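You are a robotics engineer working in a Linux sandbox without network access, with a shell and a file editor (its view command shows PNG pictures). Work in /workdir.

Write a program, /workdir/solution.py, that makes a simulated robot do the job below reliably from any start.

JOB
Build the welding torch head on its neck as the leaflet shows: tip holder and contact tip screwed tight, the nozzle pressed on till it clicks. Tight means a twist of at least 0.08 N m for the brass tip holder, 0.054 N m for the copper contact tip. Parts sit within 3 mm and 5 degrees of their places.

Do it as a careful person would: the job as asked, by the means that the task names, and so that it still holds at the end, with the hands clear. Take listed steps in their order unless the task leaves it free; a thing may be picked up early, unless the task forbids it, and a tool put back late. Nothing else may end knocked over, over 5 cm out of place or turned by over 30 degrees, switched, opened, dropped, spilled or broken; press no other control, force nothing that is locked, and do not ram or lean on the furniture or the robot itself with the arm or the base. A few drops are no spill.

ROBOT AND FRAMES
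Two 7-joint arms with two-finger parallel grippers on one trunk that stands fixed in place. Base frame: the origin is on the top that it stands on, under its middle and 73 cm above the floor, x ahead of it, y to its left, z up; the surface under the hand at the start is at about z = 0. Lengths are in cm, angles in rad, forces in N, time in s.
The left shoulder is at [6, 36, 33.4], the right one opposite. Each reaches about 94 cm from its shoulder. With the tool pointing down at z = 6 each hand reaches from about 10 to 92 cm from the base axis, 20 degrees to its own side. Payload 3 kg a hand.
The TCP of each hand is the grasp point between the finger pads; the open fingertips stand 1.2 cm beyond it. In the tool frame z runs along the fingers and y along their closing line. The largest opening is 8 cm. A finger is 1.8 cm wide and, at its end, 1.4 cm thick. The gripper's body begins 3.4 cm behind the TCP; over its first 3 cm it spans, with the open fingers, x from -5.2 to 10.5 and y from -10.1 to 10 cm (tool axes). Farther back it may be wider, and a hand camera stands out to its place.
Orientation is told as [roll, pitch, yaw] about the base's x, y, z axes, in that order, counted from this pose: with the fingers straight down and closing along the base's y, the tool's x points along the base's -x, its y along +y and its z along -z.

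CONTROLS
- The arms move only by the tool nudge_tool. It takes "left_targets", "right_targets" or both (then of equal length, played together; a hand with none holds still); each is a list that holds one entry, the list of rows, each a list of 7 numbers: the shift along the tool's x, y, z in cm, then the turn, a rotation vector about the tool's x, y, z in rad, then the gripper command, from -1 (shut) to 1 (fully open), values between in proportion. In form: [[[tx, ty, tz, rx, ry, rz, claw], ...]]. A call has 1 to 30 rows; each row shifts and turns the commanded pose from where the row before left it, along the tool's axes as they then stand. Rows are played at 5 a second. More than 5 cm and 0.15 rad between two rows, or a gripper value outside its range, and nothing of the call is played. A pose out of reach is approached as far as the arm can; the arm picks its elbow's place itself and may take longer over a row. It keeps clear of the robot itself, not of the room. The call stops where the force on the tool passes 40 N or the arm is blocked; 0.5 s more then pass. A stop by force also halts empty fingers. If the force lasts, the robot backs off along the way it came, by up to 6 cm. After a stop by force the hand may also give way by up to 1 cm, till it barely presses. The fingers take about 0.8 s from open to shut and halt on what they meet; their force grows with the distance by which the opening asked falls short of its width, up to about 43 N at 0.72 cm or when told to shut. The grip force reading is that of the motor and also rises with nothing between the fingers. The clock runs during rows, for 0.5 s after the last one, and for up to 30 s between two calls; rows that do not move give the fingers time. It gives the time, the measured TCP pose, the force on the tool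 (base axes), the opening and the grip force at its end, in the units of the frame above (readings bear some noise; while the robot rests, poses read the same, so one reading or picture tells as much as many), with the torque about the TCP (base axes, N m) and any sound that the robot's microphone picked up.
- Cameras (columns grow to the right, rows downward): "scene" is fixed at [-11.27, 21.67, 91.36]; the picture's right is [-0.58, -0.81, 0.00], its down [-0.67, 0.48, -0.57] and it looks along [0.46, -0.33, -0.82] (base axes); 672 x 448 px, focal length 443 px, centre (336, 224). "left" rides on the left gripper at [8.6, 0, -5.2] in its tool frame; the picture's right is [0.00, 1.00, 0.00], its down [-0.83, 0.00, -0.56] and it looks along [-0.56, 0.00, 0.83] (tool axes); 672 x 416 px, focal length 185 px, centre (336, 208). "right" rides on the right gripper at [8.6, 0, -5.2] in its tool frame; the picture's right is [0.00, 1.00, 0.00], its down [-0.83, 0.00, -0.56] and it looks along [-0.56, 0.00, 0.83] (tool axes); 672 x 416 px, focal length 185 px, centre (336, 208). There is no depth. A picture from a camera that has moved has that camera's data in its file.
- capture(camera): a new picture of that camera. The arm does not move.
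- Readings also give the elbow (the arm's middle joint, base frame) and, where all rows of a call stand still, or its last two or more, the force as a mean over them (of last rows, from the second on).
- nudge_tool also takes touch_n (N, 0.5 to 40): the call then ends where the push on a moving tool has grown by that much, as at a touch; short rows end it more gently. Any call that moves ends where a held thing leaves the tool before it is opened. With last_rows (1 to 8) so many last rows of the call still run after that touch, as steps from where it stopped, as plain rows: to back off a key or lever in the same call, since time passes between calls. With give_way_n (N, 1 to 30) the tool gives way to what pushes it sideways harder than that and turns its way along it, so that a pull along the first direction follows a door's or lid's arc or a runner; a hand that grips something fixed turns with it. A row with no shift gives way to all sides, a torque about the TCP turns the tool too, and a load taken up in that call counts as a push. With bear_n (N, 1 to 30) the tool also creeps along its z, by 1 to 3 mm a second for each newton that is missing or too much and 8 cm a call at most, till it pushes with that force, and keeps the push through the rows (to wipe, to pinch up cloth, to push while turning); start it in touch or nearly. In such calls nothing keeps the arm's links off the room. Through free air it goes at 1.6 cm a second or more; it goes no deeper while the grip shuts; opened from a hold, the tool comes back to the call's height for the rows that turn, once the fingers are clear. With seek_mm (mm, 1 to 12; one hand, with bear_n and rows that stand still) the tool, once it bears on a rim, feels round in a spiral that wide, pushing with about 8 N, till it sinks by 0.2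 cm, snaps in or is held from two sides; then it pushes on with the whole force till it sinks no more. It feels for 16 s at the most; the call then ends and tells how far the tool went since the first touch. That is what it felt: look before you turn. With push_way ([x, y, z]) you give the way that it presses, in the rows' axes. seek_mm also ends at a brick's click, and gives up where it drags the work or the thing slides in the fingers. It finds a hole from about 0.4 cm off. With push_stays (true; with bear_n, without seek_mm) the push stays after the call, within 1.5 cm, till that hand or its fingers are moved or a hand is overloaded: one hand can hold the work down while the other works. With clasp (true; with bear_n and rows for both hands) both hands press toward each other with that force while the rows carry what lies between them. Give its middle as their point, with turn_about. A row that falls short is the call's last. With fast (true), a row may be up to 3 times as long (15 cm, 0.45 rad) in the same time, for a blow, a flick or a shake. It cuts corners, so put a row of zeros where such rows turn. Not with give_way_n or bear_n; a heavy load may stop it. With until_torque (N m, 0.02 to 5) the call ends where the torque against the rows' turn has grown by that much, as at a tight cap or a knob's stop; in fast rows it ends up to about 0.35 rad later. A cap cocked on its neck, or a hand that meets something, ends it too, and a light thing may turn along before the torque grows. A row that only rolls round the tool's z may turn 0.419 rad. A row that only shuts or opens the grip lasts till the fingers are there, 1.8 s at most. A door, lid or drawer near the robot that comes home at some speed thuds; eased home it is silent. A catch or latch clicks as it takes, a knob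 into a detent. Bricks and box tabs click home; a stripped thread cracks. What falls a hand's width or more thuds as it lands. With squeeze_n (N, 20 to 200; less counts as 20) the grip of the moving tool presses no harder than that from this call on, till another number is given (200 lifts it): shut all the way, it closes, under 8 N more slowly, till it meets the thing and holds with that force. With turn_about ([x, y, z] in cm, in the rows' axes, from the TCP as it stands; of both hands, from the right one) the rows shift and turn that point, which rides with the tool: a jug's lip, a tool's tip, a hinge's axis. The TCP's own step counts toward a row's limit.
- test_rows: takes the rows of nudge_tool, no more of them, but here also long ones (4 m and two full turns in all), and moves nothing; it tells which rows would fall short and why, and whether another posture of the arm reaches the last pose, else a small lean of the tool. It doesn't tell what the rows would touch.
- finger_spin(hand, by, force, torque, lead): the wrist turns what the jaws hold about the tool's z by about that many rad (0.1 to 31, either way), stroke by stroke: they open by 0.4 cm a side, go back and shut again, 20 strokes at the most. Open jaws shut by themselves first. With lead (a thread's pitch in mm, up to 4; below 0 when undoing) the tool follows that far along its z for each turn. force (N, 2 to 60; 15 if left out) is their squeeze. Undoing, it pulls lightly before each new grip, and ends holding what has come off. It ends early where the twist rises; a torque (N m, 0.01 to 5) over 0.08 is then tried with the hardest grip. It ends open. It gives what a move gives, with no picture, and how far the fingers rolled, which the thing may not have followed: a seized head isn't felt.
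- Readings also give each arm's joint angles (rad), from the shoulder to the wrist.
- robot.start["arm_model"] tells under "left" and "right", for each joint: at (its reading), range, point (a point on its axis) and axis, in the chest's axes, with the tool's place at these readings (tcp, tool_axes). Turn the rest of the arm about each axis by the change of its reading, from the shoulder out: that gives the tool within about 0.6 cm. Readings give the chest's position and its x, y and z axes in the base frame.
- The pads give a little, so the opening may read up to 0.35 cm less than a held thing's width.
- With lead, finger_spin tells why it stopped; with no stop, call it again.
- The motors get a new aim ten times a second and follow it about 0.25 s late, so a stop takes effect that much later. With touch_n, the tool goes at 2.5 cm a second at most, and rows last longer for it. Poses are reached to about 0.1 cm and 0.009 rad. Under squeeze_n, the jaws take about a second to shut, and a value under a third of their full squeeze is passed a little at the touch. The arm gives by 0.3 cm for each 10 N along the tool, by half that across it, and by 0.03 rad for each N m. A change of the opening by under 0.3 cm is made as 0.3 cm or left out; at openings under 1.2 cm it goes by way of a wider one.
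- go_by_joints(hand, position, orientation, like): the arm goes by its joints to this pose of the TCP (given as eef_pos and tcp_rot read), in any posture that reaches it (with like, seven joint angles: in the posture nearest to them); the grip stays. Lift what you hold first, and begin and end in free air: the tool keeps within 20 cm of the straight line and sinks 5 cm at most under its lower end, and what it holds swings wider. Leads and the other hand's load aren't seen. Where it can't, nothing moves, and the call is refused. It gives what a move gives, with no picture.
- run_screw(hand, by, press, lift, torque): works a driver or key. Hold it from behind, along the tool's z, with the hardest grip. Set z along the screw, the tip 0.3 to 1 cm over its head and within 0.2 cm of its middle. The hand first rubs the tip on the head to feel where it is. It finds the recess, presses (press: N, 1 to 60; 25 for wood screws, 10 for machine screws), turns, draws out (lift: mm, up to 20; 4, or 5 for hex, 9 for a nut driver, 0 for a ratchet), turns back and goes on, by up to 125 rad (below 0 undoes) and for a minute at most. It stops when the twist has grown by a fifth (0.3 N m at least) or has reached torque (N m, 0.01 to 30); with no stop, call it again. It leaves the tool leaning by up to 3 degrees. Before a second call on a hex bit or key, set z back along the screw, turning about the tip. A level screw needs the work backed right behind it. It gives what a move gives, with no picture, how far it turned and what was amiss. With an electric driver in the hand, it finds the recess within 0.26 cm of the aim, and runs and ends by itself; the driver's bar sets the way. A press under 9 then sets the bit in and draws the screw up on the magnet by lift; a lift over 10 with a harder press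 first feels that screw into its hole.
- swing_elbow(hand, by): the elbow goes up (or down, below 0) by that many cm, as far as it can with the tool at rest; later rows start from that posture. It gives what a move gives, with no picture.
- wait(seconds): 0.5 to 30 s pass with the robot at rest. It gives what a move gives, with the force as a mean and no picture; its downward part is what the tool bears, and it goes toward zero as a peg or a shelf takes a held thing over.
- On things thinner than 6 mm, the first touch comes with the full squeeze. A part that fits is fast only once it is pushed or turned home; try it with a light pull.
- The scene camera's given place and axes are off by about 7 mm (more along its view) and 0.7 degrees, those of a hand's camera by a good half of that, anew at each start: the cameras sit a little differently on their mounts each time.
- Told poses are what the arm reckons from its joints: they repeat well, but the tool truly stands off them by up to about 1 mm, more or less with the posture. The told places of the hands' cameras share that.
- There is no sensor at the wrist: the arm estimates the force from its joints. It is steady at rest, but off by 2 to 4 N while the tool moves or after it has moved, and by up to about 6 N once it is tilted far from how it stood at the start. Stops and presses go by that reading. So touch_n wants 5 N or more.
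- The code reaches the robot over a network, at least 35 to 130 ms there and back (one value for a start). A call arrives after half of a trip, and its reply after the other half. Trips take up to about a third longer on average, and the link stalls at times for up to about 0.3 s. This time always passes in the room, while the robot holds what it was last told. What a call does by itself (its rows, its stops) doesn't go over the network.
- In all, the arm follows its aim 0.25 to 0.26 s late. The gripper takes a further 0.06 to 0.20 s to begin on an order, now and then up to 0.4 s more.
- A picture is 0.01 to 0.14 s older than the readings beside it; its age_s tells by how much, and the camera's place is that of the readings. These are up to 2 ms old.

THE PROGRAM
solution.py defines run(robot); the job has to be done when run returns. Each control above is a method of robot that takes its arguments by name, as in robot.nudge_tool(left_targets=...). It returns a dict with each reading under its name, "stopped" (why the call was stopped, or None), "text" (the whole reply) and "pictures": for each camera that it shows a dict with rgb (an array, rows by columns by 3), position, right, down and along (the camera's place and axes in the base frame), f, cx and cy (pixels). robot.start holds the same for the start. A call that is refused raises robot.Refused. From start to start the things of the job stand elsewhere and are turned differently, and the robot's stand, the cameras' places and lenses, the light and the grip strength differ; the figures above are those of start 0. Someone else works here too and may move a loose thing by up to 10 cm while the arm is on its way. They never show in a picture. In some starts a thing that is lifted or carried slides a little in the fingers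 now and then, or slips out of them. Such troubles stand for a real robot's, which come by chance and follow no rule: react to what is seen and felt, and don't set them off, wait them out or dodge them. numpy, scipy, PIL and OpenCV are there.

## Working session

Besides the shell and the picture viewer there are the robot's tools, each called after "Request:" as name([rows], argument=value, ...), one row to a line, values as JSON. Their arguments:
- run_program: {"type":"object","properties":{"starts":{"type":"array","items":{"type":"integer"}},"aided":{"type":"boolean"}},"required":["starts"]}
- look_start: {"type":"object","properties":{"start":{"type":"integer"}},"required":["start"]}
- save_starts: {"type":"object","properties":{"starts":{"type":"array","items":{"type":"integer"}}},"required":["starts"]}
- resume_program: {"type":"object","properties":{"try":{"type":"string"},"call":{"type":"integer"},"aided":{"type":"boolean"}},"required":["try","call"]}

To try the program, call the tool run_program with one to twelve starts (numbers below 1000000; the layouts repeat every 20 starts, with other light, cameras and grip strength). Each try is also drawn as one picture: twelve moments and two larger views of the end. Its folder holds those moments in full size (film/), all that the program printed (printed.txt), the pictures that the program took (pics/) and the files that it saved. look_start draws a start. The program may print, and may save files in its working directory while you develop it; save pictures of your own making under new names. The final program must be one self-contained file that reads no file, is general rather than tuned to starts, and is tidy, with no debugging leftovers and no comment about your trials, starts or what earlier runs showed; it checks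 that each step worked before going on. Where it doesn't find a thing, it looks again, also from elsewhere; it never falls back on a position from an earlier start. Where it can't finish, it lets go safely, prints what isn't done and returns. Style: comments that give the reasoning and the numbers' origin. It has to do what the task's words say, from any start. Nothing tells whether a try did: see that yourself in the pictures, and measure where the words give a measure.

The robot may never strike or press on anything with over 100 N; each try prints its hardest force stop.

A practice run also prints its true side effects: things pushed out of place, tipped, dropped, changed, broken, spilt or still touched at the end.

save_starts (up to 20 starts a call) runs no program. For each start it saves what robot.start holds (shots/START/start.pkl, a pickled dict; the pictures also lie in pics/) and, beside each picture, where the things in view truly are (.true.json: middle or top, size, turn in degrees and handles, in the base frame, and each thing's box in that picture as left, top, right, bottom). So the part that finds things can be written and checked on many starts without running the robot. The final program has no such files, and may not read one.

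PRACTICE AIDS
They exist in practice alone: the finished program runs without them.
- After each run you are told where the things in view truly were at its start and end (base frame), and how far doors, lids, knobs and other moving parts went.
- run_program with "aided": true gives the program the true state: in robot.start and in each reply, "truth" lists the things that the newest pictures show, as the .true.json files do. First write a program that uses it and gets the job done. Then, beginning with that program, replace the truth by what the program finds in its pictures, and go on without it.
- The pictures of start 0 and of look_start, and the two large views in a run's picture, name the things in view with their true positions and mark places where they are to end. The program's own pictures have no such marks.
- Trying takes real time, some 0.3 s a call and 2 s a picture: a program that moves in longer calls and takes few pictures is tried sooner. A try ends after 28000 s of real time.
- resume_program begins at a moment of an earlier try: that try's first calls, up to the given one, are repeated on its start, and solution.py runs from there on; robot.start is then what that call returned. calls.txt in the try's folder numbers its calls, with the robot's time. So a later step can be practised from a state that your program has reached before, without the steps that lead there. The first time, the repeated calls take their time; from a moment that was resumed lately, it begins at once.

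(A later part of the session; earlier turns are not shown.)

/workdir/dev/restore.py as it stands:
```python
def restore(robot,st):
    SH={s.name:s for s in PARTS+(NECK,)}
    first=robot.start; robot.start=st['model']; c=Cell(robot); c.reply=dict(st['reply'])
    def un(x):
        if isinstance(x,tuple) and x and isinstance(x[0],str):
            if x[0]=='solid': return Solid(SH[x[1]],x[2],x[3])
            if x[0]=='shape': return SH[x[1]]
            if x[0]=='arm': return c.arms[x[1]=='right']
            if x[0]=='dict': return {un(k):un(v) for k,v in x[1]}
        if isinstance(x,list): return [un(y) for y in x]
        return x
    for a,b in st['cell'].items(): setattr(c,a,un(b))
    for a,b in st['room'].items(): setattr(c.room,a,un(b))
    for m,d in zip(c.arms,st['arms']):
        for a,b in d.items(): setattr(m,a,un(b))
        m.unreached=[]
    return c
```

```bash
cd /workdir; cat src/50_arm.py
```

```text
# ---------------------------------------------------------------- moving an arm

class Trouble(Exception):
    """A step went wrong, in a way that a fresh attempt may mend."""


TRAVEL_Z = 21.0  # over the finished head (13.3) with 5 cm of nozzle out of the fingers
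HIGH_Z = 35.0    # over the leaflets (26.5), also where a move by joints sinks its 5 cm
# At rest the hand is high out to its own side, and the shoulder's housing, which stands out
# along the second joint's axis, is turned away from the work. The way there leads through a
# tucked posture, so that the hand doesn't swing out toward the wall.
REST = np.array([-1.75, 0.1, 1.3, 1.9, -0.1, 1.28, -0.5])
TUCKED = np.array([-0.5, -0.5, 0.0, 2.35, 0.0, 1.28, -0.5])


class Arm:
    """One arm with its gripper and camera."""

    def __init__(self, cell, hand):
        self.cell, self.hand = cell, hand
        self.joints = Joints(cell.robot.start, hand)
        self.side = np.sign(self.joints.shoulder[1])
        self.claw, self.aim = 1.0, (self.p, self.R)  # as last commanded
        self.mount, self.gain = None, None  # the camera's calibration
        self.neck = None  # where this arm's own readings put the neck
        self.held = None  # the Solid between the fingers, in the tool frame
        self.unreached = []  # poses that it has failed to get to

    def read(self, name):
        return np.array(self.cell.reply[f"{self.hand}_{name}"], float)

    @property
    def p(self):
        return self.read("eef_pos")

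    @property
    def R(self):
        return Rotation.from_euler("xyz", self.read("tcp_rot")).as_matrix() @ TOOL_DOWN

    @property
    def opening(self):
        return float(self.read("opening"))

    @property
    def resting(self):
        return np.abs(self.read("joint angles") - REST).max() < 0.4

    def roll_room(self):
        """How much farther the wrist can roll one way about the tool's z than the other."""
        q = self.read("joint angles")
        return (self.joints.range[6].mean() - q[6]) * (self.joints.forward(q[None])[3][0, 6] @ self.R[:, 2])

    def call(self, control, aim=None, **arguments):
        """Run a control, keep its readings, and return why it stopped, if it did.

        Rows count from the commanded pose, round which the tool scatters by about 0.05 cm. That
        pose is the call's `aim` if the tool got there, and otherwise where the tool is."""
        self.cell.reply = getattr(self.cell.robot, control)(**arguments)
        stopped = self.cell.reply["stopped"]
        there = aim and not stopped and np.linalg.norm(self.p - aim[0]) < 0.15 and angle_between(self.R, aim[1]) < 0.015
        self.aim = aim if there else (self.p, self.R)
        return stopped

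    def play(self, rows, **options):
        for i in range(0, len(rows), 30):
            p, R = self.aim
            for row in rows[i:i + 30]:
                p, R = p + R @ row[:3], R @ turn(row[3:])
            chunk = [[*map(float, row), self.claw] for row in rows[i:i + 30]]
            stopped = self.call("nudge_tool", (p, R), **{f"{self.hand}_targets": [chunk]}, **options)
            if stopped:
                return stopped
        return None

    def rows(self, p, R, step):
        """Rows of equal length along the straight line to a pose."""
        shift, twist = (p - self.aim[0]) @ self.aim[1], rotvec_of(self.aim[1].T @ R)
        n = int(np.ceil(max(np.linalg.norm(shift) / step, np.linalg.norm(twist) / 0.12, 1)))
        return [np.r_[shift @ turn(twist * i / n), twist] / n for i in range(n)]

    def move(self, p, R=None):
        """Go straight to a pose through free air; three still rows let the arm settle."""
        R = self.aim[1] if R is None else R
        stopped = self.play(self.rows(p, R, 3.0) + [np.zeros(6)] * 3)
        self.check_hold()
        if stopped or np.linalg.norm(self.p - p) > 0.4 or angle_between(self.R, R) > 0.04:
            raise Trouble(f"the {self.hand} hand did not get where it was sent")

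    def feel(self, p, R=None, force=7.0):
        """Go slowly toward a pose until something pushes back; true if it did.

        The force estimate wanders by up to 4 N on the move, so 7 N is a sure touch."""
        R = self.aim[1] if R is None else R
        return bool(self.play(self.rows(p, R, 0.3) + [np.zeros(6)] * 2, touch_n=force))

    def seek(self):
        """Feel round with the held part for a hole or a peg; true if it is then held sideways."""
        stopped = self.play([np.zeros(6)] * 5, bear_n=8, seek_mm=4, push_way=(-self.held.axis).tolist())
        return "held from two sides" in (stopped or "")

    def rise(self, z):
        if self.p[2] < z - 1:
            self.move(np.r_[self.aim[0][:2], z])

    def jump(self, p, R, postures):
        """Go by joints in the first of these postures whose way is clear; true if there was one."""
        now = self.read("joint angles")
        for q in postures:
            way = self.joints.forward(now + np.linspace(0, 1, 17)[:, None] * (q - now))[:2]
            if not self.is_clear(zip(*way)):
                continue
            try:
                stopped = self.call("go_by_joints", (p, R), hand=self.hand, position=p.tolist(), like=q.tolist(),
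                                    orientation=Rotation.from_matrix(R @ TOOL_DOWN).as_euler("xyz").tolist())
            except self.cell.robot.Refused:
                continue
            self.check_hold()
            if stopped:
                raise Trouble(f"the {self.hand} arm was stopped on its way")
            return True
        return False

    def take_posture(self, q):
        (p,), (R,), _, _ = self.joints.forward(q[None])
        for z in (TRAVEL_Z, HIGH_Z):
            self.rise(z)
            if self.jump(p, R, [q]):
                return
        self.move(p, R)

    def rest(self):
        """Out of the other arm's way and out of its pictures."""
        if not self.resting:
            self.take_posture(TUCKED)
            self.take_posture(REST)

    def postures(self, p, R, then):
        """The postures for a pose from which the arm can go on to the pose `then`."""
        postures = np.array(self.joints.postures(p, R, self.read("joint angles")))
        return list(postures[self.joints.solve(*then, postures, None)[1]]) if len(postures) else []

    def reaches(self, p, R):
        return (not any(np.linalg.norm(p - q) < 8 and angle_between(R, S) < 0.4 for q, S in self.unreached)
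                and bool(self.postures(np.r_[p[:2], max(p[2], TRAVEL_Z)], R, (p, R))))

    def travel(self, p, R, then=None):
        """Go up, across and down to a pose, in a posture that also suits the pose `then`."""
        if self.resting:
            self.take_posture(TUCKED)
        self.unreached.append((p, R))
        if not self.is_near(p, R):
            # Failing all else, the wide swing is made close in, where it doesn't near the wall.
            for z, way in ((TRAVEL_Z, []), (HIGH_Z, []), (HIGH_Z, [np.array([26, p[1] / 2, HIGH_Z])])):
                over = np.r_[p[:2], max(p[2], z)]
                self.rise(z)
                if all(self.jump(place, R, self.postures(place, R, then or (p, R))) for place in way + [over]):
                    break
            else:
                self.move(over, R)
        self.move(p, R)
        self.unreached.pop()

    def is_near(self, p, R):
        """Whether a short straight move through free air leads to a pose."""
        twist = rotvec_of(self.R.T @ R)
        if np.linalg.norm(p - self.p) > 12 or np.linalg.norm(twist) > 0.6:
            return False
        return self.is_clear([(self.p + t * (p - self.p), self.R @ turn(t * twist)) for t in np.linspace(0, 1, 9)])

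    def is_clear(self, way):
        """Whether a way keeps 2 cm from everything, or about as much as its ends do."""
        room = [self.cell.room.clearance(*pose, self.opening, self.held) for pose in way]
        return min(room) >= min(2.0, room[0] - 0.3, room[-1] - 0.3)

    def set_opening(self, width):
        self.claw = float(np.clip(width / 4 - 1, -1, 1))
        self.play([np.zeros(6)])

    def grip(self, solid):
        """Shut on a part, which the pads then centre and turn parallel to themselves."""
        shape, local = solid.shape, solid.into(self.p, self.R)
        endwise = abs(local.axis[1]) > 0.85
        self.claw = -1.0
        self.play([np.zeros(6)], squeeze_n=25 if shape in (RING, DIFFUSER) else 40)  # the others are metal
        # The pads give, so the opening reads up to 0.35 cm short.
        if not -0.45 < self.opening - (shape.length if endwise else 2 * shape.radius) < 0.2:
            raise Trouble(f"the fingers did not close on the {shape.name}")
        self.held = Solid(shape, local.at * [1, 0, 1], unit(local.axis * ([0, 1, 0] if endwise else [1, 0, 1])))

    def let_go(self, spare=1.6):
        self.held = None
        self.set_opening(self.opening + spare)

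    def check_hold(self):
        """Shut fingers close further once the part has left them."""
        if self.held and self.opening < 0.5:
            name, self.held = self.held.shape.name, None
            raise Trouble(f"the {name} slipped out of the fingers")

    def picture(self):
        return self.cell.robot.capture(camera=self.hand)["pictures"][self.hand]

    def look(self):
        """A picture from the settled arm, with the camera placed by its own calibration."""
        at, axes = mounted(self.mount)
        hands = [(arm.p, arm.R, gripper_boxes(arm.opening)[:5 if arm is self else None]) for arm in self.cell.arms]
        return View(self.picture(), self.p + self.R @ at, self.R @ axes, hands + self.cell.room.screens(), self.gain)
```

```bash
cd /workdir; cat src/55_grasps.py src/60_sight.py
```

```text
# ---------------------------------------------------------------- choosing a grasp

class Grasp(NamedTuple):
    """A pose and an opening for the fingers, and what it is good for: "fit" (the part can go
    straight onto the neck), "pass" (to the other hand), "shift" (to a free place on the bench),
    "topple" (the part stands on its head) or "rake" (one finger draws it out of a corner)."""
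    purpose: str
    p: np.ndarray
    R: np.ndarray
    opening: float
    cost: float


FINGER_GAP = 0.13  # under the fingertips, which reach 1.2 cm beyond the TCP and are 1.8 cm wide
RAKE_WAY = 7.0


def standing(solid):
    return abs(solid.axis[2]) > 0.85


def off_bench(grasp):
    sunk = FINGER_GAP - extent(grasp.p, grasp.R, gripper_boxes(grasp.opening)[:2])[0][2]
    return grasp._replace(p=grasp.p + UP * max(sunk, 0))


def grasps_from_above(solid):
    """A standing part by its upper end; in a tight place with the hand leaning, or higher up."""
    shape, upright = solid.shape, solid.axis[2] > 0
    height, up = (shape.top_grip, solid.axis) if upright else (shape.length - shape.top_grip, -solid.axis)
    for pitch, higher, yaw in grid(np.radians([0, 10, -10, 20, -20, 30]), [0, 0.4], np.radians(np.arange(0, 360, 15))):
        R = frame(-up, -heading(yaw)) @ turn([0, pitch, 0])
        # The pads' lower ends, 0.7 cm beyond the TCP, stay on the part's axis.
        p = solid.point(height) - 0.7 * (up + R[:, 2]) + higher * up
        yield off_bench(Grasp("fit" if upright else "topple", p, R, 2 * shape.radius + 1.4, 4 * abs(pitch) + 2 * higher))


def side_grasp(solid, purpose, height, opening, skew=0.0, pitch=0.0, cost=0.0):
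    """Over the point that far up a lying part. Without skew, the camera is at its bottom end."""
    over = unit(UP - solid.axis * solid.axis[2])
    R = turn(skew * over) @ frame(-over, -solid.axis) @ turn([0, pitch, 0])
    reach = 1.2 * np.cos(pitch) + 0.9 * abs(np.sin(pitch))
    p = solid.point(height) + over * max(reach + FINGER_GAP - solid.shape.radius, 0)
    return off_bench(Grasp(purpose, p, R, opening, cost))


def passing_grasps(solid):
    for lying in (solid, solid.flipped())[:1 + solid.shape.reversible]:
        for spare, cost in ((1.6, 0.0), (1.0, 0.5)):
            yield side_grasp(lying, "pass", solid.shape.low_grip, 2 * solid.shape.radius + spare, cost=cost)


def shifting_grasps(solid):
    """Any hold on a lying part. One that is askew turns the part as the fingers close."""
    length, width = solid.shape.length, 2 * solid.shape.radius
    for pitch, flip in grid(np.radians([0, -10, 10, -20, 20, 30, 40]), [0, np.pi]):
        for share, skew in grid([0.5, 0.3, 0.7, 0.15, 0.85], np.radians([0, -12, 12, -24, 24])):
            yield side_grasp(solid, "shift", share * length, width + 1.0 + 2.2 * abs(skew), skew + flip, pitch,
                             abs(pitch) + 2 * abs(skew) + 2 * abs(share - 0.5))
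        if length < 4:  # end to end
            yield side_grasp(solid, "shift", length / 2, length + 1.0, np.pi / 2 + flip, pitch, abs(pitch) + 0.7)


def raking_grasps(solid):
    """Wide open, with one finger just behind the part; the hand then moves the other one's way."""
    for pitch, skew in grid(np.radians([0, -10, 10, 20]), np.radians(np.arange(0, 360, 10))):
        behind_part = solid.shape.radius + solid.shape.length / 2 * abs(np.sin(skew)) + 0.3
        for share, side in grid([0.5, 0.75, 0.25, 0.95, 0.05], [-1, 1]):
            grasp = side_grasp(solid, "rake", share * solid.shape.length, 8.0, skew, pitch,
                               abs(pitch) + abs(np.sin(skew)) + 2 * abs(share - 0.5))
            yield grasp._replace(p=grasp.p + side * (4 - behind_part) * grasp.R[:, 1])


def rake_way(solid, grasp):
    along = unit(grasp.R[:, 1] * [1, 1, 0])
    return RAKE_WAY * along * np.sign((grasp.p - solid.at) @ along)


def clear_grasps(solid, room):
    """Grasps at which the hand touches nothing else: the most useful kind first, and within a
    kind the easiest and roomiest."""
    obstacles = room.obstacles(solid.at, solid.shape)
    for kind in [grasps_from_above] if standing(solid) else [passing_grasps, shifting_grasps, raking_grasps]:
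        rated = []
        for grasp in kind(solid):
            way = np.linspace(0, rake_way(solid, grasp), 8) if grasp.purpose == "rake" else np.zeros((1, 3))
            gap = 1.5
            for step in way:
                gap = min(gap, clearance(grasp.p + step, grasp.R, gripper_boxes(grasp.opening), obstacles))
                if gap < 0.05:
                    break
            else:
                rated.append(grasp._replace(cost=grasp.cost - gap))
        yield from sorted(rated, key=lambda grasp: grasp.cost)


def follow(grasp, old, new):
    """A grasp moved level with the part, when a closer look has placed that better."""
    R = np.eye(3) if standing(old) else bend(unit(old.axis * [1, 1, 0]), unit(new.axis * [1, 1, 0]))
    return grasp._replace(p=np.r_[(new.at + R @ (grasp.p - old.at))[:2], grasp.p[2]], R=R @ grasp.R)


def free_places(held, room):
    """Poses at which a held part rests on the open bench, with room to take it from either end."""
    # The hand leans, as far as the bench lets it, so that the part lies level or stands. One
    # that would stand on its head is left to topple.
    pitch = -((np.arctan2(held.axis[0], held.axis[2]) + np.pi / 4) % (np.pi / 2) - np.pi / 4)
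    if abs(held.axis[1]) > 0.85:
        pitch = 0.0
    elif held.axis[2] > 0.7 and not held.shape.reversible:
        pitch = 0.6
    lean = turn([0, np.clip(pitch, -0.3, 0.6), 0])
    height = -balls_of(held.out_of(np.zeros(3), TOOL_DOWN @ lean))[:, 2].min()
    # Nearer the robot than this, the arms get in each other's way.
    places = grid(np.arange(20, 39, 2.0), np.arange(-24, 25, 2.0), [0.0])
    places = places[(cells_at(ndimage.binary_erosion(room.open_bench, iterations=15), places) > 0.5)
                    & (np.hypot(places[:, 0] - 6, np.abs(places[:, 1]) - 36) > 26)]
    things = room.obstacles(np.array([28, 0, 0]), held.shape)

    def merit(place):
        gaps = np.linalg.norm((things[:, :3] - place)[:, :2], axis=1) - things[:, 3]
        return min(np.min(gaps - np.minimum(things[:, 2], 5)), 6) - 0.1 * np.linalg.norm(place - [28, 0, 0])

    for least in (1.5, 0.3):
        for place in sorted(places, key=merit, reverse=True):
            for yaw in (np.pi / 2, -np.pi / 2, 0.0, np.pi):
                R = down(yaw) @ lean
                p = off_bench(Grasp("shift", place - R @ held.at * [1, 1, 0] + height * UP, R, 6.0, 0.0)).p
                later = [clearance(place + 1.4 * UP, down(yaw + flip), gripper_boxes(6.0), things) for flip in (0, np.pi)]
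                if clearance(p, R, gripper_boxes(6.0), things) > 0.3 and min(later) > least:
                    yield p, R


# ---------------------------------------------------------------- close looks

def viewpoints(solid, room):
    """Poses of the open hand from which its camera sees all of a part, the nearest first."""
    along = 0.0 if standing(solid) else np.arctan2(solid.axis[1], solid.axis[0])
    for z, short, yaw in grid([5, 8, 11, 15, 20], [1, -3], along + np.radians([0, 180, 90, -90, 45, -45, 135, -135])):
        p, R = solid.at + z * UP - short * heading(yaw), down(yaw)
        hidden = np.any([behind(screen, p + R @ CAMERA_AT, balls_of(solid)[:, :3]) for screen in room.screens()], 0)
        if hidden.mean() < 0.1 and room.clearance(p, R, 8.0) > 1.5:
            yield p, R


def shows(view, solid):
    """Whether a picture agrees with a part being there; it does if it shows too little to tell."""
    count = len(solid.edges(view)[0])
    steps = np.linspace(-0.3, 0.3, 7)
    return count < 25 or search([solid], [view], grid(steps, steps, [0.0]), 1.5)[0][0] * (count + 15) / count > 0.45


def wide_bore_votes(solid, views):
    """Above nil if the tip holder's bottom end shows the wide bore, or its top the narrow one.

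    A circle between the two bores' radii lies in the dark of the wide one, and on the bright
    face round the narrow one."""
    u, v = across(solid.axis)
    circle = np.array([np.cos(angle) * u + np.sin(angle) * v for angle in np.arange(24) * np.pi / 12])
    votes = 0.0
    for view in views:
        for sign, centre in zip((1, -1), solid.point([0, HOLDER.length])):
            ray = view.at - centre
            facing = -sign * unit(ray) @ solid.axis
            if facing > 0.45 and view.sees(centre + 0.6 * circle).all():
                between, face = (np.median(sample(view.rgb, view.project(centre + r * circle)[None])[..., :2].sum(-1))
                                 for r in (0.38, 0.6))
                votes += sign * np.clip(np.log(face / between) - 0.25, -0.3, 0.3) * facing * 100 / (ray @ ray)
    return votes


def settle(solid, views):
    """Refit a loose part to close views, the right way round."""
    shape, loosely = solid.shape, [0.2, 0.2, 0.2, 0.1, 0.1, 0.1]
    guesses = [solid, solid.flipped()] if shape in (TIP, NOZZLE) else [solid]
    # Only from the side does the tip's stub have another outline than its cone.
    square = [view for view in views if abs(unit(view.at - solid.at) @ solid.axis) < 0.4] or views
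    solid = search([refine(guess, views, np.eye(3), loosely, (5, 3, 2, 1.5))[0] for guess in guesses], square)[0][1]
    # A part that is nearly level or upright on the bench or the plate is exactly so.
    axis = UP * np.sign(solid.axis[2]) if standing(solid) else unit(solid.axis * [1, 1, 0])
    height = shape.length / 2 if standing(solid) else shape.radius
    for floor in (0.0, PLATE):
        if axis @ solid.axis > np.cos(0.2) and abs(solid.at[2] - height - floor) < 0.3:
            resting = Solid(shape, np.r_[solid.at[:2], height + floor], axis)
            solid = refine(resting, views, np.eye(3), [0.2, 0.2, 0.05, 1e-3, 1e-3, 0.1])[0]
    if shape.reversible:
        return solid.flipped() if solid.axis[2] < -0.85 else solid
    return solid.flipped() if shape is HOLDER and wide_bore_votes(solid, views) < 0 else solid


def refit_held(solid, view, p, R):
    """A held part after a look by the hand that holds it.

    Between the pads it can only slide and swing. One camera can't tell a slide from a shift
    along the line of sight, so it is taken to have slid the way that its weight pulls, and only
    if that fits clearly better than any place within 0.12 cm of where it was."""
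    steps = np.linspace(-0.12, 0.12, 7)
    stayed = search([solid], [view], grid(steps / 2, steps, [0.0]) @ view.axes.T)[0][0]
    fall = unit(R[:, 1] * R[2, 1] - UP)
    swings = [turn(angle * R[:, 1]) for angle in np.arange(-0.7, 0.71, 0.05)]
    guesses = [Solid(solid.shape, p + S @ (solid.at - p), S @ solid.axis) for S in swings]
    score, moved = search(guesses, [view], np.outer(np.arange(-0.3, 1.5, 0.05), fall))[0]
    if score < max(stayed + 0.08, 0.4):
        return solid
    return refine(moved, [view], frame(fall, R[:, 1]), [1e-3, 0.03, 0.2, 0.05, 1e-3, 1e-3])[0]


def find_on_neck(seated, views):
    """A part where it stands on the neck, at or above its seat; None if it doesn't show there."""
    score, solid = search([seated._replace(at=seated.at + lift * UP) for lift in np.arange(-0.3, 5.5, 0.1)],
                          views, grid([-0.1, 0, 0.1], [-0.1, 0, 0.1], [0.0]), 1.5)[0]
    solid = refine(solid, views, np.eye(3), [0.1, 0.1, 0.2, 0.02, 0.02, 1e-3])[0]
    return solid if search([solid], views)[0][0] > 0.56 else None  # 0.7 or more if it is there, else under 0.5
```

```bash
cd /workdir; cat src/70_job.py
```

```text
# ---------------------------------------------------------------- the job

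NADIR = frame([-0.56, 0, -0.83], np.array([-1.0, 0, 0]))  # the hand's camera looks straight down
MEETING = np.array([36.0, 0, 22])  # both hands reach it leaning 45 degrees, clear of the finished head
# How far above its seat a part comes to rest when it is merely set on: a screw on its first
# thread, the nozzle on its spring.
STANDS_PROUD = {RING: 0.0, HOLDER: 0.5, DIFFUSER: 0.0, TIP: 0.45, NOZZLE: 1.05}
SEATED = 0.3  # the job's tolerance
THREADS = {HOLDER: (1.25, 0.08), TIP: (1.0, 0.054)}  # the pitch in mm, and the twist that counts as tight


class Cell:
    """The robot at its bench."""

    def __init__(self, robot):
        self.robot, self.reply = robot, robot.start
        self.room = Room()
        self.arms = [Arm(self, hand) for hand in ("left", "right")]
        self.surveys = 0
        self.fitter = None  # the arm that has brought the present part to the neck

    def other(self, arm):
        return self.arms[arm is self.arms[0]]

    def go(self, arm, p, R, then=None):
        """One arm works at a time; the other makes way."""
        self.other(arm).rest()
        arm.travel(p, R, then)

    def arm_for(self, p, R):
        """The arm that reaches a pose: by choice one that is half stretched there, and at work already."""
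        arms = sorted(self.arms, key=lambda arm: abs(np.linalg.norm((p - arm.joints.shoulder)[:2]) - 54) + 6 * arm.resting)
        return next((arm for arm in arms if arm.reaches(p, R)), None)

    # -------- getting to know the bench

    def withdraw(self):
        """The hands start out over the leaflets, too near the wall to swing round."""
        for arm in self.arms:
            arm.play(arm.rows(np.r_[min(arm.p[0], 42), arm.p[1], HIGH_Z], arm.R, 3.0) + [np.zeros(6)] * 2)
        self.park()

    def lookouts(self, arm):
        """Three poses high over the bench; each survey has other ones."""
        shift = np.array([(0, 0, 0), (-4, 9, 0), (-1, -9, 2)][self.surveys % 3])
        return [((place + shift) * [1, arm.side, 1], R)
                for place, R in (([24.0, -10, 30], NADIR), ([41.0, 4, 30], NADIR), ([38.0, 16, 30], down(0)))]

    def calibrate_camera(self, arm):
        """The fingers at three openings, and against two backgrounds, are the camera's target."""
        first, second, _ = self.lookouts(arm)
        self.go(arm, *first)
        pictures = []
        for opening in (1.2, 4.0, 8.0):
            arm.set_opening(opening)
            pictures.append((arm.picture(), arm.opening))
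        arm.move(*second)
        mount, share = calibrate(pictures + [(arm.picture(), arm.opening)])
        if share < 0.75:
            raise Trouble(f"the {arm.hand} camera does not show its fingers clearly")
        bench = pictures[-1][0]["rgb"][100:260, 150:520].reshape(-1, 3)
        arm.mount, arm.gain = mount, 128 / np.median(bench, 0)

    def survey(self):
        """Look over the whole bench with both cameras, and find the parts on it."""
        views, room = [], self.room
        try:
            for arm in sorted(self.arms, key=lambda arm: arm.resting):
                if arm.mount is None:
                    self.calibrate_camera(arm)
                for k, (p, R) in enumerate(self.lookouts(arm)):
                    if k == 0:
                        self.go(arm, p, R)
                        arm.set_opening(8.0)
                    else:
                        arm.move(p, R)
                    views.append(arm.look())
        finally:
            self.surveys += 1
        if not room.neck:
            if not room.survey(views):
                raise Trouble("the neck or the leaflet does not show")
            for view in views:
                view.screens += room.screens()
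        room.locate(views)

    def at_neck(self, arm, height, swing=0.0):
        """The hand straight over the neck, turned so that its wrist is at ease."""
        return (arm.neck or self.room.neck).point(height - NECK.seat), down(swing - 0.5 * arm.side)

    def measure_neck(self, arm):
        """An arm's readings are off by up to 1 mm, so each measures the neck for itself, in the
        posture in which it will work there. Views from three sides also give the height."""
        views = []
        self.go(arm, *self.at_neck(arm, 13.0))
        arm.set_opening(8.0)
        for swing in (-1.2, 1.2, 0.0):
            arm.move(*self.at_neck(arm, 13.0, swing))
            views.append(arm.look())
        steps = np.linspace(-0.4, 0.4, 9)
        score, neck = search([self.room.neck], views, grid(steps, steps, steps / 2))[0]
        if score < 0.4:
            raise Trouble("the neck does not show from close by")
        arm.neck = refine(neck, views, np.eye(3), [0.2, 0.2, 0.1, 1e-3, 1e-3, 1e-3])[0]

    def prepare(self):
        if not self.room.neck:
            self.withdraw()
        while self.surveys < 3 and len(self.room.loose) < len(PARTS) or not self.room.neck:
            self.survey()
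        for arm in sorted(self.arms, key=lambda arm: arm.resting):
            if not arm.neck:
                self.measure_neck(arm)

    # -------- picking a part up

    def lose(self, shape):
        """Someone has moved the part, or something else was taken for it."""
        self.room.doubted[shape].append(self.room.loose.pop(shape).at)
        raise Trouble(f"the {shape.name} is not where it was seen")

    def inspect(self, shape):
        """Find a part and look at it closely, one that lies from its ends and its side; returns the views."""
        room, views = self.room, []
        if shape not in room.loose:
            self.survey()
        if shape not in room.loose:
            raise Trouble(f"the {shape.name} does not show")
        for p, R in viewpoints(room.loose[shape], room):
            arm = all(view.axes[:, 0] @ R[:, 1] < 0.1 for view in views) and self.arm_for(p, R)
            if arm:
                self.go(arm, p, R)
                arm.set_opening(8.0)
                views.append(arm.look())
                if len(views) == (2 if standing(room.loose[shape]) else 3):
                    break
        if not views:
            self.lose(shape)
        score, solid = best_resting_pose(shape, room.loose[shape].at * [1, 1, 0], views, 0.9, 2.5)
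        if score < 0.45 or not shows(views[-1], solid):
            self.lose(shape)
        room.loose[shape] = settle(solid, views)
        return views

    def look_again(self, arm, shape, views):
        """One more look at a loose part, which someone may have moved meanwhile."""
        views.append(arm.look())
        if not shows(views[-1], self.room.loose[shape]):
            self.lose(shape)
        self.room.loose[shape] = settle(self.room.loose[shape], views)
        return self.room.loose[shape]

    def choose_grasp(self, solid):
        for grasp in clear_grasps(solid, self.room):
            arm = self.arm_for(grasp.p, grasp.R)
            if arm:
                return arm, grasp
        del self.room.loose[solid.shape]
        raise Trouble(f"no hand can get at the {solid.shape.name}")

    def straddle(self, shape, views):
        """Bring open fingers down round a part, looking on the way; returns the arm and its grasp."""
        for _ in range(4):
            solid = self.room.loose[shape]
            arm, grasp = self.choose_grasp(solid)
            self.go(arm, grasp.p + 3.5 * UP, grasp.R, then=(grasp.p, grasp.R))
            arm.set_opening(grasp.opening)
            seen = self.look_again(arm, shape, views)
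            if seen.axis @ solid.axis < 0.9 or np.linalg.norm(seen.at - solid.at) > 0.25:
                continue
            solid, grasp = seen, follow(grasp, solid, seen)
            arm.move(grasp.p + 3.0 * UP, grasp.R)
            if arm.feel(grasp.p, grasp.R) and arm.p[2] > grasp.p[2] + 0.25:
                arm.unreached.append((grasp.p, grasp.R))
                raise Trouble(f"something is in the fingers' way at the {shape.name}")
            seen = self.look_again(arm, shape, views)
            if seen.axis @ solid.axis > 0.9:
                grasp = follow(grasp, solid, seen)
                arm.move(grasp.p, grasp.R)
                return arm, grasp
        self.lose(shape)

    def pick(self, shape):
        """Take a part off the bench; returns the arm, and what its grasp is good for."""
        arm, grasp = self.straddle(shape, self.inspect(shape))
        solid = self.room.loose.pop(shape)
        if grasp.purpose == "rake":
            arm.feel(grasp.p + rake_way(solid, grasp))
        else:
            arm.grip(solid)
        arm.rise(TRAVEL_Z)
        return arm, grasp.purpose

    def set_down(self, arm):
        """Put what a hand holds on a free part of the bench."""
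        pose = next((pose for pose in free_places(arm.held, self.room) if arm.reaches(*pose)), None)
        if not pose:
            raise Trouble("there is no free place on the bench")
        self.go(arm, pose[0] + 2.5 * UP, pose[1], then=pose)
        arm.feel(*pose)
        arm.check_hold()
        solid = arm.held.out_of(arm.p, arm.R)
        arm.let_go()
        self.room.loose[solid.shape] = solid
        arm.move(arm.p + (4 + solid.at[2]) * UP)

    def clear_neck(self):
        """The growing head would be in the way of a hand that reaches for a part close to the neck."""
        for shape, solid in list(self.room.loose.items()):
            if shape is not RING and np.linalg.norm((solid.at - self.room.neck.at)[:2]) < 5:
                arm, _ = self.pick(shape)
                if arm.held:
                    self.set_down(arm)

    def check_grip(self, arm):
        """See how the part sits in the fingers now; returns it in the base frame."""
        solid = refit_held(arm.held.out_of(arm.p, arm.R), arm.look(), arm.p, arm.R)
        arm.held = solid.into(arm.p, arm.R)
        return solid

    def hand_over(self, giver):
        """A part that lay is held across the fingers. The other hand takes it by its top end,
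        at right angles to the first, and so has it along its own axis; returns that hand."""
        taker, shape = self.other(giver), giver.held.shape
        giver.travel(MEETING, frame([0, -giver.side, -1], np.array([0, giver.side, -1.0])))
        solid, views = self.check_grip(giver), []

        def pose(offset, roll=0.0):
            # The taker's fingertips, 1.2 cm beyond its TCP, stay 0.2 cm short of the giver's fingers.
            corners = giver.p + np.array([(-0.9, 0, 1.2), (-0.9, 0, -0.2)]) @ giver.R.T
            height = max(shape.top_grip, np.max((corners - solid.point(0)) @ solid.axis) + 1.4)
            # A part that has swung toward the giver's palm would bring the two hands together.
            if not -0.2 < solid.axis @ giver.R[:, 2] < 0.6 or height > shape.length + 0.7:
                raise Trouble(f"the {shape.name} sits badly in the fingers")
            R = frame(-solid.axis, giver.R[:, 2])
            return solid.point(height) + R @ offset, R @ turn([0, 0, roll])

        taker.set_opening(2 * shape.radius + 2.0)
        self.room.loose[shape] = solid  # to be kept clear of
        try:
            taker.travel(*pose([-3, 0, -6]), then=pose([0, 0, 0]))
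        finally:
            del self.room.loose[shape]
        # The first view shows the top end; the second, with the wrist rolled, how deep the part
        # sits in the giver's fingers, which is where it will sit across the taker's.
        roll, steps = 1.3 * np.sign(taker.roll_room()), np.linspace(-0.4, 0.4, 9)
        for offset, roll in (([-3, 0, -6], 0), ([0, 0, -4], roll), ([0, 0, -4], 0), ([0, 0, 0], 0)):
            taker.move(*pose(offset, roll))
            views.append(taker.look())
            giver.check_hold()
            shifts = grid(steps, steps, steps if len(views) == 2 else [0.0]) @ taker.R.T
            score, solid = search([solid], views, shifts)[0]
            solid = refine(solid, views, giver.R, [0.15, 0.15, 0.15, 1e-3, 0.03, 0.01])[0]
            if score < 0.35 or (shape is HOLDER and wide_bore_votes(solid, views) < -0.05):
                raise Trouble(f"the {shape.name} does not show its top end to the other hand")
        taker.move(*pose([0, 0, 0]))
        taker.grip(solid)
        giver.let_go()
        giver.move(giver.p - 7 * giver.R[:, 2])
        giver.rest()
        return taker

    def fetch(self, shape):
        """Get a part into a hand by its top end; returns that arm."""
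        for _ in range(4):
            arm, purpose = self.pick(shape)
            if purpose in ("fit", "pass"):
                return self.hand_over(arm) if purpose == "pass" else arm
            if arm.held:
                self.set_down(arm)
        raise Trouble(f"the {shape.name} won't lie so that it can be taken")

    # -------- fitting it

    def put_on(self, arm):
        """Lower the held part onto the neck as far as it goes by itself, and let go."""
        shape, self.fitter = arm.held.shape, arm
        above, rest = self.room.top + 0.8, shape.seat + STANDS_PROUD[shape]

        def pose(bottom):
            p, R = self.at_neck(arm, bottom)
            R = R @ bend(arm.held.axis, -UP)
            return p - R @ arm.held.point(0), R

        def bottom():
            arm.check_hold()
            return arm.held.out_of(arm.p, arm.R).point(0)[2]

        for _ in range(3):
            self.go(arm, *pose(above + 1.2), then=pose(rest))
            self.check_grip(arm)
            arm.move(*pose(above))
            arm.feel(*pose(rest - 0.2))
            if shape in THREADS:  # it goes on by a mere 0.3 cm, so only the feel tells hole from rim
                on = arm.seek() and bottom() < rest + 0.4
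            else:  # a part that is well on, but binds, drops home once it is let go
                if bottom() > rest + 0.15:
                    arm.seek()
                on = bottom() < max(rest + 0.15, self.room.top - 1.0)
            if on:
                arm.let_go()
                return
            arm.rise(pose(above + 1.2)[0][2])
        raise Trouble(f"the {shape.name} catches on a rim")

    def take_hold(self, arm, shape, height):
        """Open fingers round the part on the neck, centred on it."""
        self.go(arm, *self.at_neck(arm, height + 2.5))
        arm.set_opening(2 * shape.radius + 1.0)
        arm.feel(*self.at_neck(arm, height))

    def take_off(self, arm, solid):
        """Lift a part that has stuck on its way down, to put it on anew."""
        self.take_hold(arm, solid.shape, solid.point(solid.shape.top_grip)[2])
        arm.grip(solid)
        arm.rise(self.room.top + 2.0 + solid.shape.top_grip)

    def screw(self, arm, solid):
        """Run a part down its thread and tighten it; true if the wrist felt it tight."""
        shape, (pitch, tight) = solid.shape, THREADS[solid.shape]
        self.take_hold(arm, shape, solid.point(shape.length - (0.2 if shape is HOLDER else 0.8))[2])
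        for _ in range(2):  # the thread takes four turns and a half at the most, and a call makes three
            stopped = arm.call("finger_spin", hand=arm.hand, by=31, force=22, torque=1.5 * tight, lead=pitch)
            if stopped:
                break
        felt = "rose to the torque" in (stopped or "")
        if felt:  # a little more for a margin; the fingers begin to slip at about 2.5 times the twist
            arm.call("finger_spin", hand=arm.hand, by=1.0, force=30, torque=1.8 * tight, lead=pitch)
        arm.let_go()
        return felt

    def press(self, arm, solid):
        """Press the nozzle home; true if it clicked, or was down already and took the push."""
        self.take_hold(arm, NOZZLE, solid.point(NOZZLE.top_grip)[2])
        arm.grip(solid)
        # It snaps in at about 12 N; the arm gives 0.75 cm under the 25 N that are allowed.
        pushed = arm.feel(*self.at_neck(arm, NOZZLE.seat + NOZZLE.top_grip - 1.0), force=25)
        clicked = bool(self.reply.get("heard"))
        arm.let_go()
        return clicked or (pushed and solid.point(0)[2] < NOZZLE.seat + SEATED)

    def look_at_neck(self, arm, shape):
        """The part as it stands on the neck, or None. One view can't tell higher from farther off."""
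        height = shape.seat + STANDS_PROUD[shape] + shape.length + 2.0
        arm.rise(height)
        arm.set_opening(6.0)
        self.go(arm, *self.at_neck(arm, height))
        views = []
        for swing in (1.3 * arm.side, 0.0):
            arm.move(*self.at_neck(arm, height, swing))
            views.append(arm.look())
        return find_on_neck(self.room.on_neck(shape, arm.neck), views)

    def fit(self, shape):
        """Each step is chosen by what the neck shows after the one before."""
        fast = not STANDS_PROUD[shape]
        for _ in range(6):
            seen = self.fitter and self.look_at_neck(self.fitter, shape)
            if not seen:
                self.fitter = None
                self.put_on(self.fetch(shape))
                continue
            gap = seen.point(0)[2] - shape.seat
            if fast and gap < SEATED:
                self.room.built.append(shape)
                self.fitter = None
                return
            if not STANDS_PROUD[shape] or gap > STANDS_PROUD[shape] + 0.5:
                self.take_off(self.fitter, seen)
                self.put_on(self.fitter)
            else:
                fast = self.press(self.fitter, seen) if shape is NOZZLE else self.screw(self.fitter, seen)
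        raise Trouble(f"the {shape.name} won't go home")

    # -------- the whole

    def recover(self):
        """Back empty hands out the way they came, and put down what a hand holds."""
        for arm in sorted(self.arms, key=lambda arm: arm.held is not None):
            if arm.held and arm.opening > 0.5:
                self.set_down(arm)
            elif not arm.resting:
                if arm.claw == -1:
                    arm.let_go(1.0)
                if arm.p[2] < 30:
                    arm.play(arm.rows(arm.p - 5 * arm.R[:, 2], arm.R, 1.0))

    def park(self):
        for arm in sorted(self.arms, key=lambda arm: -arm.side * arm.p[1]):
            arm.rest()

    def persist(self, step, *arguments):
        """Try a step until it works, with the hands freed after each failure; true if it did."""
        for attempt in range(8):
            try:
                if attempt:
                    self.recover()
                step(*arguments)
                return True
            except (Trouble, self.robot.Refused) as trouble:
                print(f"Attempt {attempt + 1}: {trouble}.")
        return False


def run(robot):
    cell = Cell(robot)
    if cell.persist(cell.prepare):
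        cell.persist(cell.clear_neck)
        for shape in PARTS:
            if not cell.persist(cell.fit, shape):
                cell.persist(cell.recover)
                break
    cell.persist(cell.park)
    missing = [shape.name for shape in PARTS if shape not in cell.room.built]
    print("Not fitted: " + ", ".join(missing) + "." if missing else "The torch head is built.")
```

```bash
cd /workdir; cat dev/cover.py; echo ------; cat dev/st.py; echo ------; cat dev/tap.py; echo -----; cat dev/mkres.py; echo ----; cat dev/brief.sh; nproc
```

```text
"""how many resting places near the stand can be got at"""
exec(open('/workdir/dev/st.py').read())
import sys,time
def mkroom(gap,built,nx=35.0):
    r=Room(); r.neck=Solid(NECK,np.array([nx,0,8.0]),UP); r.built=list(built); base=np.array([nx,0,0]); axes=np.eye(3)
    foot=base+[gap,0,0]; board=frame(np.array([LEAN,0,1]),np.array([1.,0,0]))
    r.stand,r.board=(base,axes),(foot,board,np.array([[(-0.5,-70,-1),(1,70,31)]]))
    r.open_bench=(BENCH-foot)[...,0]<-0.5
    r.fixed=r.fixed_things() if hasattr(r,'fixed_things') else np.vstack([balls(base+box_surface(*b,0.4),0.05) for b in STAND]+[balls_of(r.on_neck(SLEEVE)),balls_of(r.on_neck(NECK)),
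        balls(foot+grid([0.0],np.arange(-45,45.0),np.arange(0,32.0))@board.T,0.7),ROBOT])
    return r
def hits(s,r,boxes):
    P=balls_of(s)[:,:3]-r.stand[0]
    return any(np.all((P>b[0])&(P<b[1]-[0,0,.02]),1).any() for b in boxes) or (((P+r.stand[0]-r.board[0])@r.board[1][:,0])>0).any()
def place(shape,kind,r,rng):
    base=r.stand[0]
    while True:
        stands=(shape is RING and rng.random()<0.85) or (shape is DIFFUSER and rng.random()<0.25)
        ax=UP if stands else heading(rng.uniform(0,2*np.pi)); h=shape.length/2 if stands else shape.radius
        if kind=='plate': at=np.r_[rng.uniform(-3.4,3.4),rng.uniform(-3.8,8.3),h+PLATE]
        elif kind=='edge':
            e=rng.choice(4,p=[.32,.32,.18,.18]); n=heading(e//2*np.pi/2+e%2*np.pi)
            at=np.r_[n[0]*(3.55+shape.radius),rng.uniform(-3.9,8.4),h] if e<2 else np.r_[rng.uniform(-3.5,3.5),2.25+n[1]*(6.2+shape.radius),h]
            if not stands: ax=np.cross(UP,n)*rng.choice([-1,1])
        elif kind=='near': at=np.r_[rng.uniform(-7.5,7.5),rng.uniform(-8,12.4),h]
        elif kind=='foot':
            at=np.r_[r.board[0][0]-base[0]-shape.radius*0.62,rng.uniform(-20,20),h]
            if not stands: ax=heading(np.pi/2)*rng.choice([-1,1])
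        elif kind=='behind': at=np.r_[rng.uniform(7.5,r.board[0][0]-base[0]),rng.uniform(-12,14),h]
        s=Solid(shape,base+at,ax)
        if kind!='plate' and np.all(np.abs(at[:2]-[0,2.25])<[3.5,6.15]): continue
        if not hits(s,r,STAND): return s
def study(kinds,shapes,n,gaps=(10.5,12,15),verbose=False):
    for kind in kinds:
        line=kind.ljust(7)
        for shape in shapes:
            rng=np.random.default_rng(1); res=[]; t=time.time()
            for i in range(n):
                r=mkroom(gaps[i%len(gaps)],PARTS[:PARTS.index(shape)]); s=place(shape,kind,r,rng)
                g=next(clear_grasps(s,r),None); res.append(g.purpose[0] if g else '-')
                if verbose and res[-1] in verbose: print('   ',res[-1],kind,shape.name,gaps[i%len(gaps)],s.at-r.stand[0],s.axis)
            line+=' %s %s %.1fs'%(shape.name.split()[-1][:4],''.join(sorted(res)),(time.time()-t)/n)
        print(line,flush=True)
if __name__=='__main__': study(('plate','edge','near','foot','behind'),PARTS,12)
------
"""offline: state(run,call) -> cell built from the present src"""
import glob,pickle,numpy as np
np.set_printoptions(precision=2,suppress=True,linewidth=200)
for _f_ in sorted(glob.glob('/workdir/src/*.py'))+['/workdir/dev/restore.py']: exec(compile(open(_f_).read(),_f_,'exec'),globals())
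class _R:
    start=None
    class Refused(Exception): pass
def state(run,call): return restore(_R(),pickle.load(open(f'/workdir/runs/{run}/state{call}.pkl','rb')))
------


# ---- development only: records every call
import pickle as _pk, time as _tm, traceback as _tb
np.set_printoptions(precision=2, suppress=True, linewidth=200)
def log(*a):
    with open('log.txt','a') as f: print(*a,file=f)
_NOTES=[]; _T=[None]
def _f(x):
    if isinstance(x,Solid): return '%s@%s/%s'%(x.shape.name.split()[-1],x.at.round(2),x.axis.round(3))
    if isinstance(x,Grasp): return '%s p%s rpy%s op%.1f c%.2f'%(x.purpose,x.p.round(2),np.degrees(Rotation.from_matrix(x.R@TOOL_DOWN).as_euler('xyz')).round(),x.opening,x.cost)
    if isinstance(x,Arm): return x.hand
    if isinstance(x,Shape): return x.name
    if isinstance(x,View): return 'v%d'%x.n
    if isinstance(x,(tuple,list)): return '('+', '.join(_f(y) for y in x)+')'
    if isinstance(x,(float,np.floating)): return '%.3f'%x
    if isinstance(x,Cell): return ''
    return str(x).replace('\n','')[:60]
def _plain(x):
    if isinstance(x,Solid): return ('solid',x.shape.name,x.at,x.axis)
    if isinstance(x,View): return ('view',x.n)
    if isinstance(x,(Arm,Cell,Shape,Grasp)): return _f(x)
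    if isinstance(x,(tuple,list)): return [_plain(y) for y in x]
    return x
def _wrap(owner,name,args=True,enter=False):
    g=owner if isinstance(owner,dict) else None
    fn=g[name] if g is not None else getattr(owner,name)
    def w(*a,**k):
        if enter: log('>>',name,_f(a) if args else '')
        A=_plain(a); t=_tm.process_time(); r=fn(*a,**k)
        if not enter: log('  =',name,_f(a) if args else '','->',_f(r),'%.1fs'%(_tm.process_time()-t)); _NOTES.append((name,A,_plain(r)))
        return r
    if g is not None: g[name]=w
    else: setattr(owner,name,w)
for _n in _WRAP_FUNCS if '_WRAP_FUNCS' in globals() else ('settle','shows','refit_held','find_on_neck','wide_bore_votes'):
    if _n in globals(): _wrap(globals(),_n)
for _n in ('choose_grasp',): _wrap(Cell,_n)
for _n in ('survey','measure_neck','inspect','straddle','set_down','hand_over','put_on','screw','press','fit','recover','take_off','park'):
    if hasattr(Cell,_n): _wrap(Cell,_n,enter=True)
_cal=calibrate
def calibrate(p):
    r=_cal(p); log('  = calibrate',r[0].round(3).tolist(),'%.2f'%r[1]); return r
_look=Arm.look; _VIEWS={}
def _lk(s):
    v=_look(s); v.n=len(_T[0].rec); _VIEWS[v.n]=(v.at,v.axes,v.screens,s.gain); return v
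Arm.look=_lk
_loc=Room.locate
def _lc(s,views):
    t=_tm.process_time(); _loc(s,views); log('  = locate',*['%s%s'%(x.name.split()[-1],s.loose[x].at.round(1) if x in s.loose else None) for x in PARTS if x not in s.built],'%.0fs'%(_tm.process_time()-t))
Room.locate=_lc
_mn=Cell.measure_neck
def _m(s,a): _mn(s,a); log('  = neck',a.hand,a.neck.at.round(3).tolist())
Cell.measure_neck=_m
class _Tap:
    def __init__(s,r): s._r=r; s.start=r.start; s.Refused=r.Refused; s.rec=[]
    def __getattr__(s,n):
        def f(**k):
            short={a:(b if 'targets' not in a else len(b[0])) for a,b in k.items() if a not in('like','orientation','position','hand','camera','push_way')}
            try: r=getattr(s._r,n)(**k)
            except s.Refused as e:
                s.rec.append((n,k,('refused',str(e)))); log('#%d'%len(s.rec),n,'REFUSED',np.round(k.get('position',0),1),e); raise
            c=dict(r); c['pictures']={a:dict(b,rgb=cv2.imencode('.png',b['rgb'])[1]) for a,b in r.get('pictures',{}).items()}
            s.rec.append((n,k,c))
            h=k.get('hand') or k.get('camera') or ('left' if 'left_targets' in k else 'right')
            if n=='capture': log('#%d'%len(s.rec),'capture',h,' '.join('%s %s/%s'%(t['name'].split()[-1],t['centre'],t.get('tilt')) for t in r.get('truth',[]) if t['name'].split()[-1] in('ring','holder','diffuser','tip','nozzle')))
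            else: log('#%d'%len(s.rec),n[:5],h[0],'t',r['t'],r[h+'_eef_pos'],r[h+'_tcp_rot'],'op',r[h+'_opening'],'F',r[h+'_wrist_force'],*['%s=%s'%(a.replace('left_','').replace('right_','')[:7],b) for a,b in short.items()],(r['stopped'] or '')[:70],*['%s: %s'%(a,b) for a,b in r.items() if not a.startswith(('left','right','chest','text','truth','pict','stop')) and a!='t'])
            return r
        return f
_run=run
def run(robot):
    t=_T[0]=_Tap(robot)
    try: _run(t)
    finally: _pk.dump((robot.start,t.rec),open('rec.pkl','wb')); _pk.dump((_NOTES,_VIEWS),open('notes.pkl','wb'))
_print=print
def print(*a,**k):
    _print(*a,**k)
    if 'file' not in k: log('!!',*a)
_search=search
def search(g,v,*a,**k):
    r=_search(g,v,*a,**k)
    if len(g)==2 and g[0].shape in (TIP,NOZZLE): log('  = ways',[v_.n for v_ in v],_f(r))
    return r
_grip=Arm.grip
def _g(s,solid): _grip(s,solid); log('  = grip',_f(solid),'held',_f(s.held))
Arm.grip=_g
-----
"""mkres.py RUN CALL SCRIPT: solution.py = src + tap + the state after that call + SCRIPT (uses cell, left, right, robot)"""
import sys,glob,base64,zlib,textwrap,os,subprocess
run,call,script=sys.argv[1:4]
f=f'/workdir/runs/{run}/state{call}.pkl'
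if not os.path.exists(f): subprocess.run(['python3','/workdir/dev/replay.py',run,call])
s=''.join(open(x).read() for x in sorted(glob.glob('/workdir/src/*.py'))+['/workdir/dev/tap.py','/workdir/dev/restore.py'])
s+='import base64,zlib\n_ST=%r\n'%base64.b64encode(zlib.compress(open(f,'rb').read()))
s+='def _run(robot):\n    cell=restore(robot,_pk.loads(zlib.decompress(base64.b64decode(_ST)))); left,right=cell.arms\n'+textwrap.indent(open(script).read(),'    ')
compile(s,'x','exec'); open('/workdir/solution.py','w').write(s)
----
#!/bin/bash
# brief.sh run : the steps, troubles and stops of a run
grep -nE '^>> (surv|set_down|take_off|hand_over)|^!!|REFUSED|passed its limit|blocked|heard|find_on_neck|= locate|went since|choose_grasp' /workdir/runs/$1*/log.txt | sed -E 's/find_on_neck .* -> /on neck /; s/choose_grasp \(, ([a-z]+)@(\[[^]]*\]).* -> \((.*) p\[.*rpy(.*) op.*/\1 \2 \3 \4/; s/(#[0-9]+) nudge (.) .*(stopped in row . \([a-z]* hand\): (.{12})).*went since the first touch:/\1 \2 seek: \4/; s/(#[0-9]+) nudge (.) t [0-9.]+ (\[[^]]*\]).*(heard.*)/\1 \2 \3 \4/' | cut -c1-${2:-150}
2
```

```bash
cd /workdir; cat dev/t21.py; echo -----; cat dev/ed.py; cat dev/replay.py; cat dev/notes.py
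```

```text
__name__='x'; exec(open('/workdir/dev/t20.py').read())
LAB={k:1 for k in range(24)}; LAB.update({0:-1,7:-1,9:-1,15:-1,17:-1,18:-1}); del LAB[16]
def feats(v,s,c):
    u,w=across(s.axis); circle=np.array([np.cos(a)*u+np.sin(a)*w for a in np.arange(24)*np.pi/12])
    sh=grid(*[np.linspace(-.1,.1,7)]*2)@[u,w]; out=[]
    for rw,rn,h in((.40,.26,.05),(.40,.24,.05),(.40,.28,.05),(.42,.26,.07)):
        radii=np.array([rw-h,rw+h,rn-h,rn+h])
        I=np.log(sample(v.rgb,v.project(c+sh[:,None,None]+radii[None,:,None,None]*circle))[...,1]+3)
        a,b=np.median(I[:,1::2]-I[:,::2],2).max(0); out.append((a-b)/(abs(a)+abs(b)+.02))
    return out
R=[]
for k in LAB:
    for v,s,sign,c,fa,d,n in ends(k):
        R.append([k,sign*LAB[k],d,fa,wide_bore_votes(s,[v])*LAB[k]]+feats(v,s,c))
R=np.array(R)
for lo,hi in((0,11.2),(11.2,14)):
  for lab in(1,-1):
    m=(R[:,1]==lab)&(R[:,2]>=lo)&(R[:,2]<hi); print(lo,'wide' if lab>0 else 'narrow',m.sum(),'old wrong',(R[m,4]<0).sum())
    for j in range(5,R.shape[1]): print('    ',j,np.sort((R[m,j]*100).round().astype(int)))
m=R[:,2]>11.2
for k in LAB: print(k,'W',(R[m&(R[:,0]==k)&(R[:,1]>0),5]*100).round(),'N',(R[m&(R[:,0]==k)&(R[:,1]<0),5]*100).round())
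-----
def sub(f,a,b):
    f='/workdir/src/'+f if '/' not in f else f
    s=open(f).read(); assert s.count(a)==1,(f,a,s.count(a)); open(f,'w').write(s.replace(a,b))
def between(f,a,b,new):
    f='/workdir/src/'+f if '/' not in f else f
    s=open(f).read(); assert s.count(a)==1,(f,a,s.count(a)); i=s.index(a); j=s.index(b,i+len(a)) if b else len(s); open(f,'w').write(s[:i]+new+s[j:])
"""replay.py RUN CALL [CALL..]: replays a tapped run offline and saves the cell's state after these calls (tap numbering)"""
import pickle,sys,os,cv2,numpy as np,copy
run=sys.argv[1]; stops=sorted(map(int,sys.argv[2:]))
start,rec=pickle.load(open(f'/workdir/runs/{run}/rec.pkl','rb'))
os.makedirs('/tmp/rp',exist_ok=True); os.chdir('/tmp/rp')
src=open(f'/workdir/runs/{run}/solution.py').read().split('# ---- development only')[0]
ns={'__name__':'sol','print':lambda *a,**k:None}; exec(src,ns)
cells=[]; init=ns['Cell'].__init__
def _i(s,r): init(s,r); cells.append(s)
ns['Cell'].__init__=_i
def plain(x):
    if isinstance(x,ns['Solid']): return ('solid',x.shape.name,x.at,x.axis)
    if isinstance(x,ns['Shape']): return ('shape',x.name)
    if isinstance(x,ns['Arm']): return ('arm',x.hand)
    if isinstance(x,dict): return ('dict',[(plain(k),plain(v)) for k,v in x.items()])
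    if isinstance(x,list): return [plain(y) for y in x]
    return x
class Refused(Exception): pass
class Fake:
    def __init__(s): s.start=start; s.Refused=Refused; s.i=0
    def __getattr__(s,n):
        def f(**k):
            if s.i in stops:
                c=cells[0]
                st=dict(model={a:b for a,b in start.items() if a not in('pictures','truth')},reply={a:b for a,b in c.reply.items() if a not in('pictures','truth')},
                        cell={a:plain(b) for a,b in vars(c).items() if a not in('robot','reply','room','arms')},
                        room={a:plain(b) for a,b in vars(c.room).items()},arms=[{a:plain(b) for a,b in vars(m).items() if a not in('cell','joints')} for m in c.arms])
                pickle.dump(st,open(f'/workdir/runs/{run}/state{s.i}.pkl','wb')); print('saved',s.i,'call no.',s.i-sum(isinstance(r[2],tuple) for r in rec[:s.i]))
                if s.i==stops[-1]: os._exit(0)
            name,kk,r=rec[s.i]; s.i+=1; assert name==n,(s.i,name,n)
            if isinstance(r,tuple): raise Refused(r[1])
            r=dict(r); r['pictures']={a:dict(b,rgb=cv2.imdecode(b['rgb'],1)) for a,b in r['pictures'].items()}
            return r
        return f
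ns['run'](Fake())
exec(open('/workdir/dev/lib.py').read())
SH={s.name:s for s in PARTS+(NECK,)}
def loadnotes(run):
    start,rec=pickle.load(open(f'/workdir/runs/{run}/rec.pkl','rb'))
    N,V=pickle.load(open(f'/workdir/runs/{run}/notes.pkl','rb'))
    views={}
    for n,(at,axes,screens,gain) in V.items():
        _,k,r=rec[n-1]; c=dict(r['pictures'][k['camera']]); c['rgb']=cv2.imdecode(c['rgb'],1)
        v=View(c,at,axes,screens,gain); v.n=n; v.truth=r.get('truth',[]); v.hand=k['camera']; views[n]=v
    def un(x):
        if isinstance(x,tuple) and x and isinstance(x[0],str):
            if x[0]=='solid': return Solid(SH[x[1]],x[2],x[3])
            if x[0]=='view': return views[x[1]]
        if isinstance(x,list): return [un(y) for y in x]
        return x
    return [(n,un(a),un(r)) for n,a,r in N],views,rec
```

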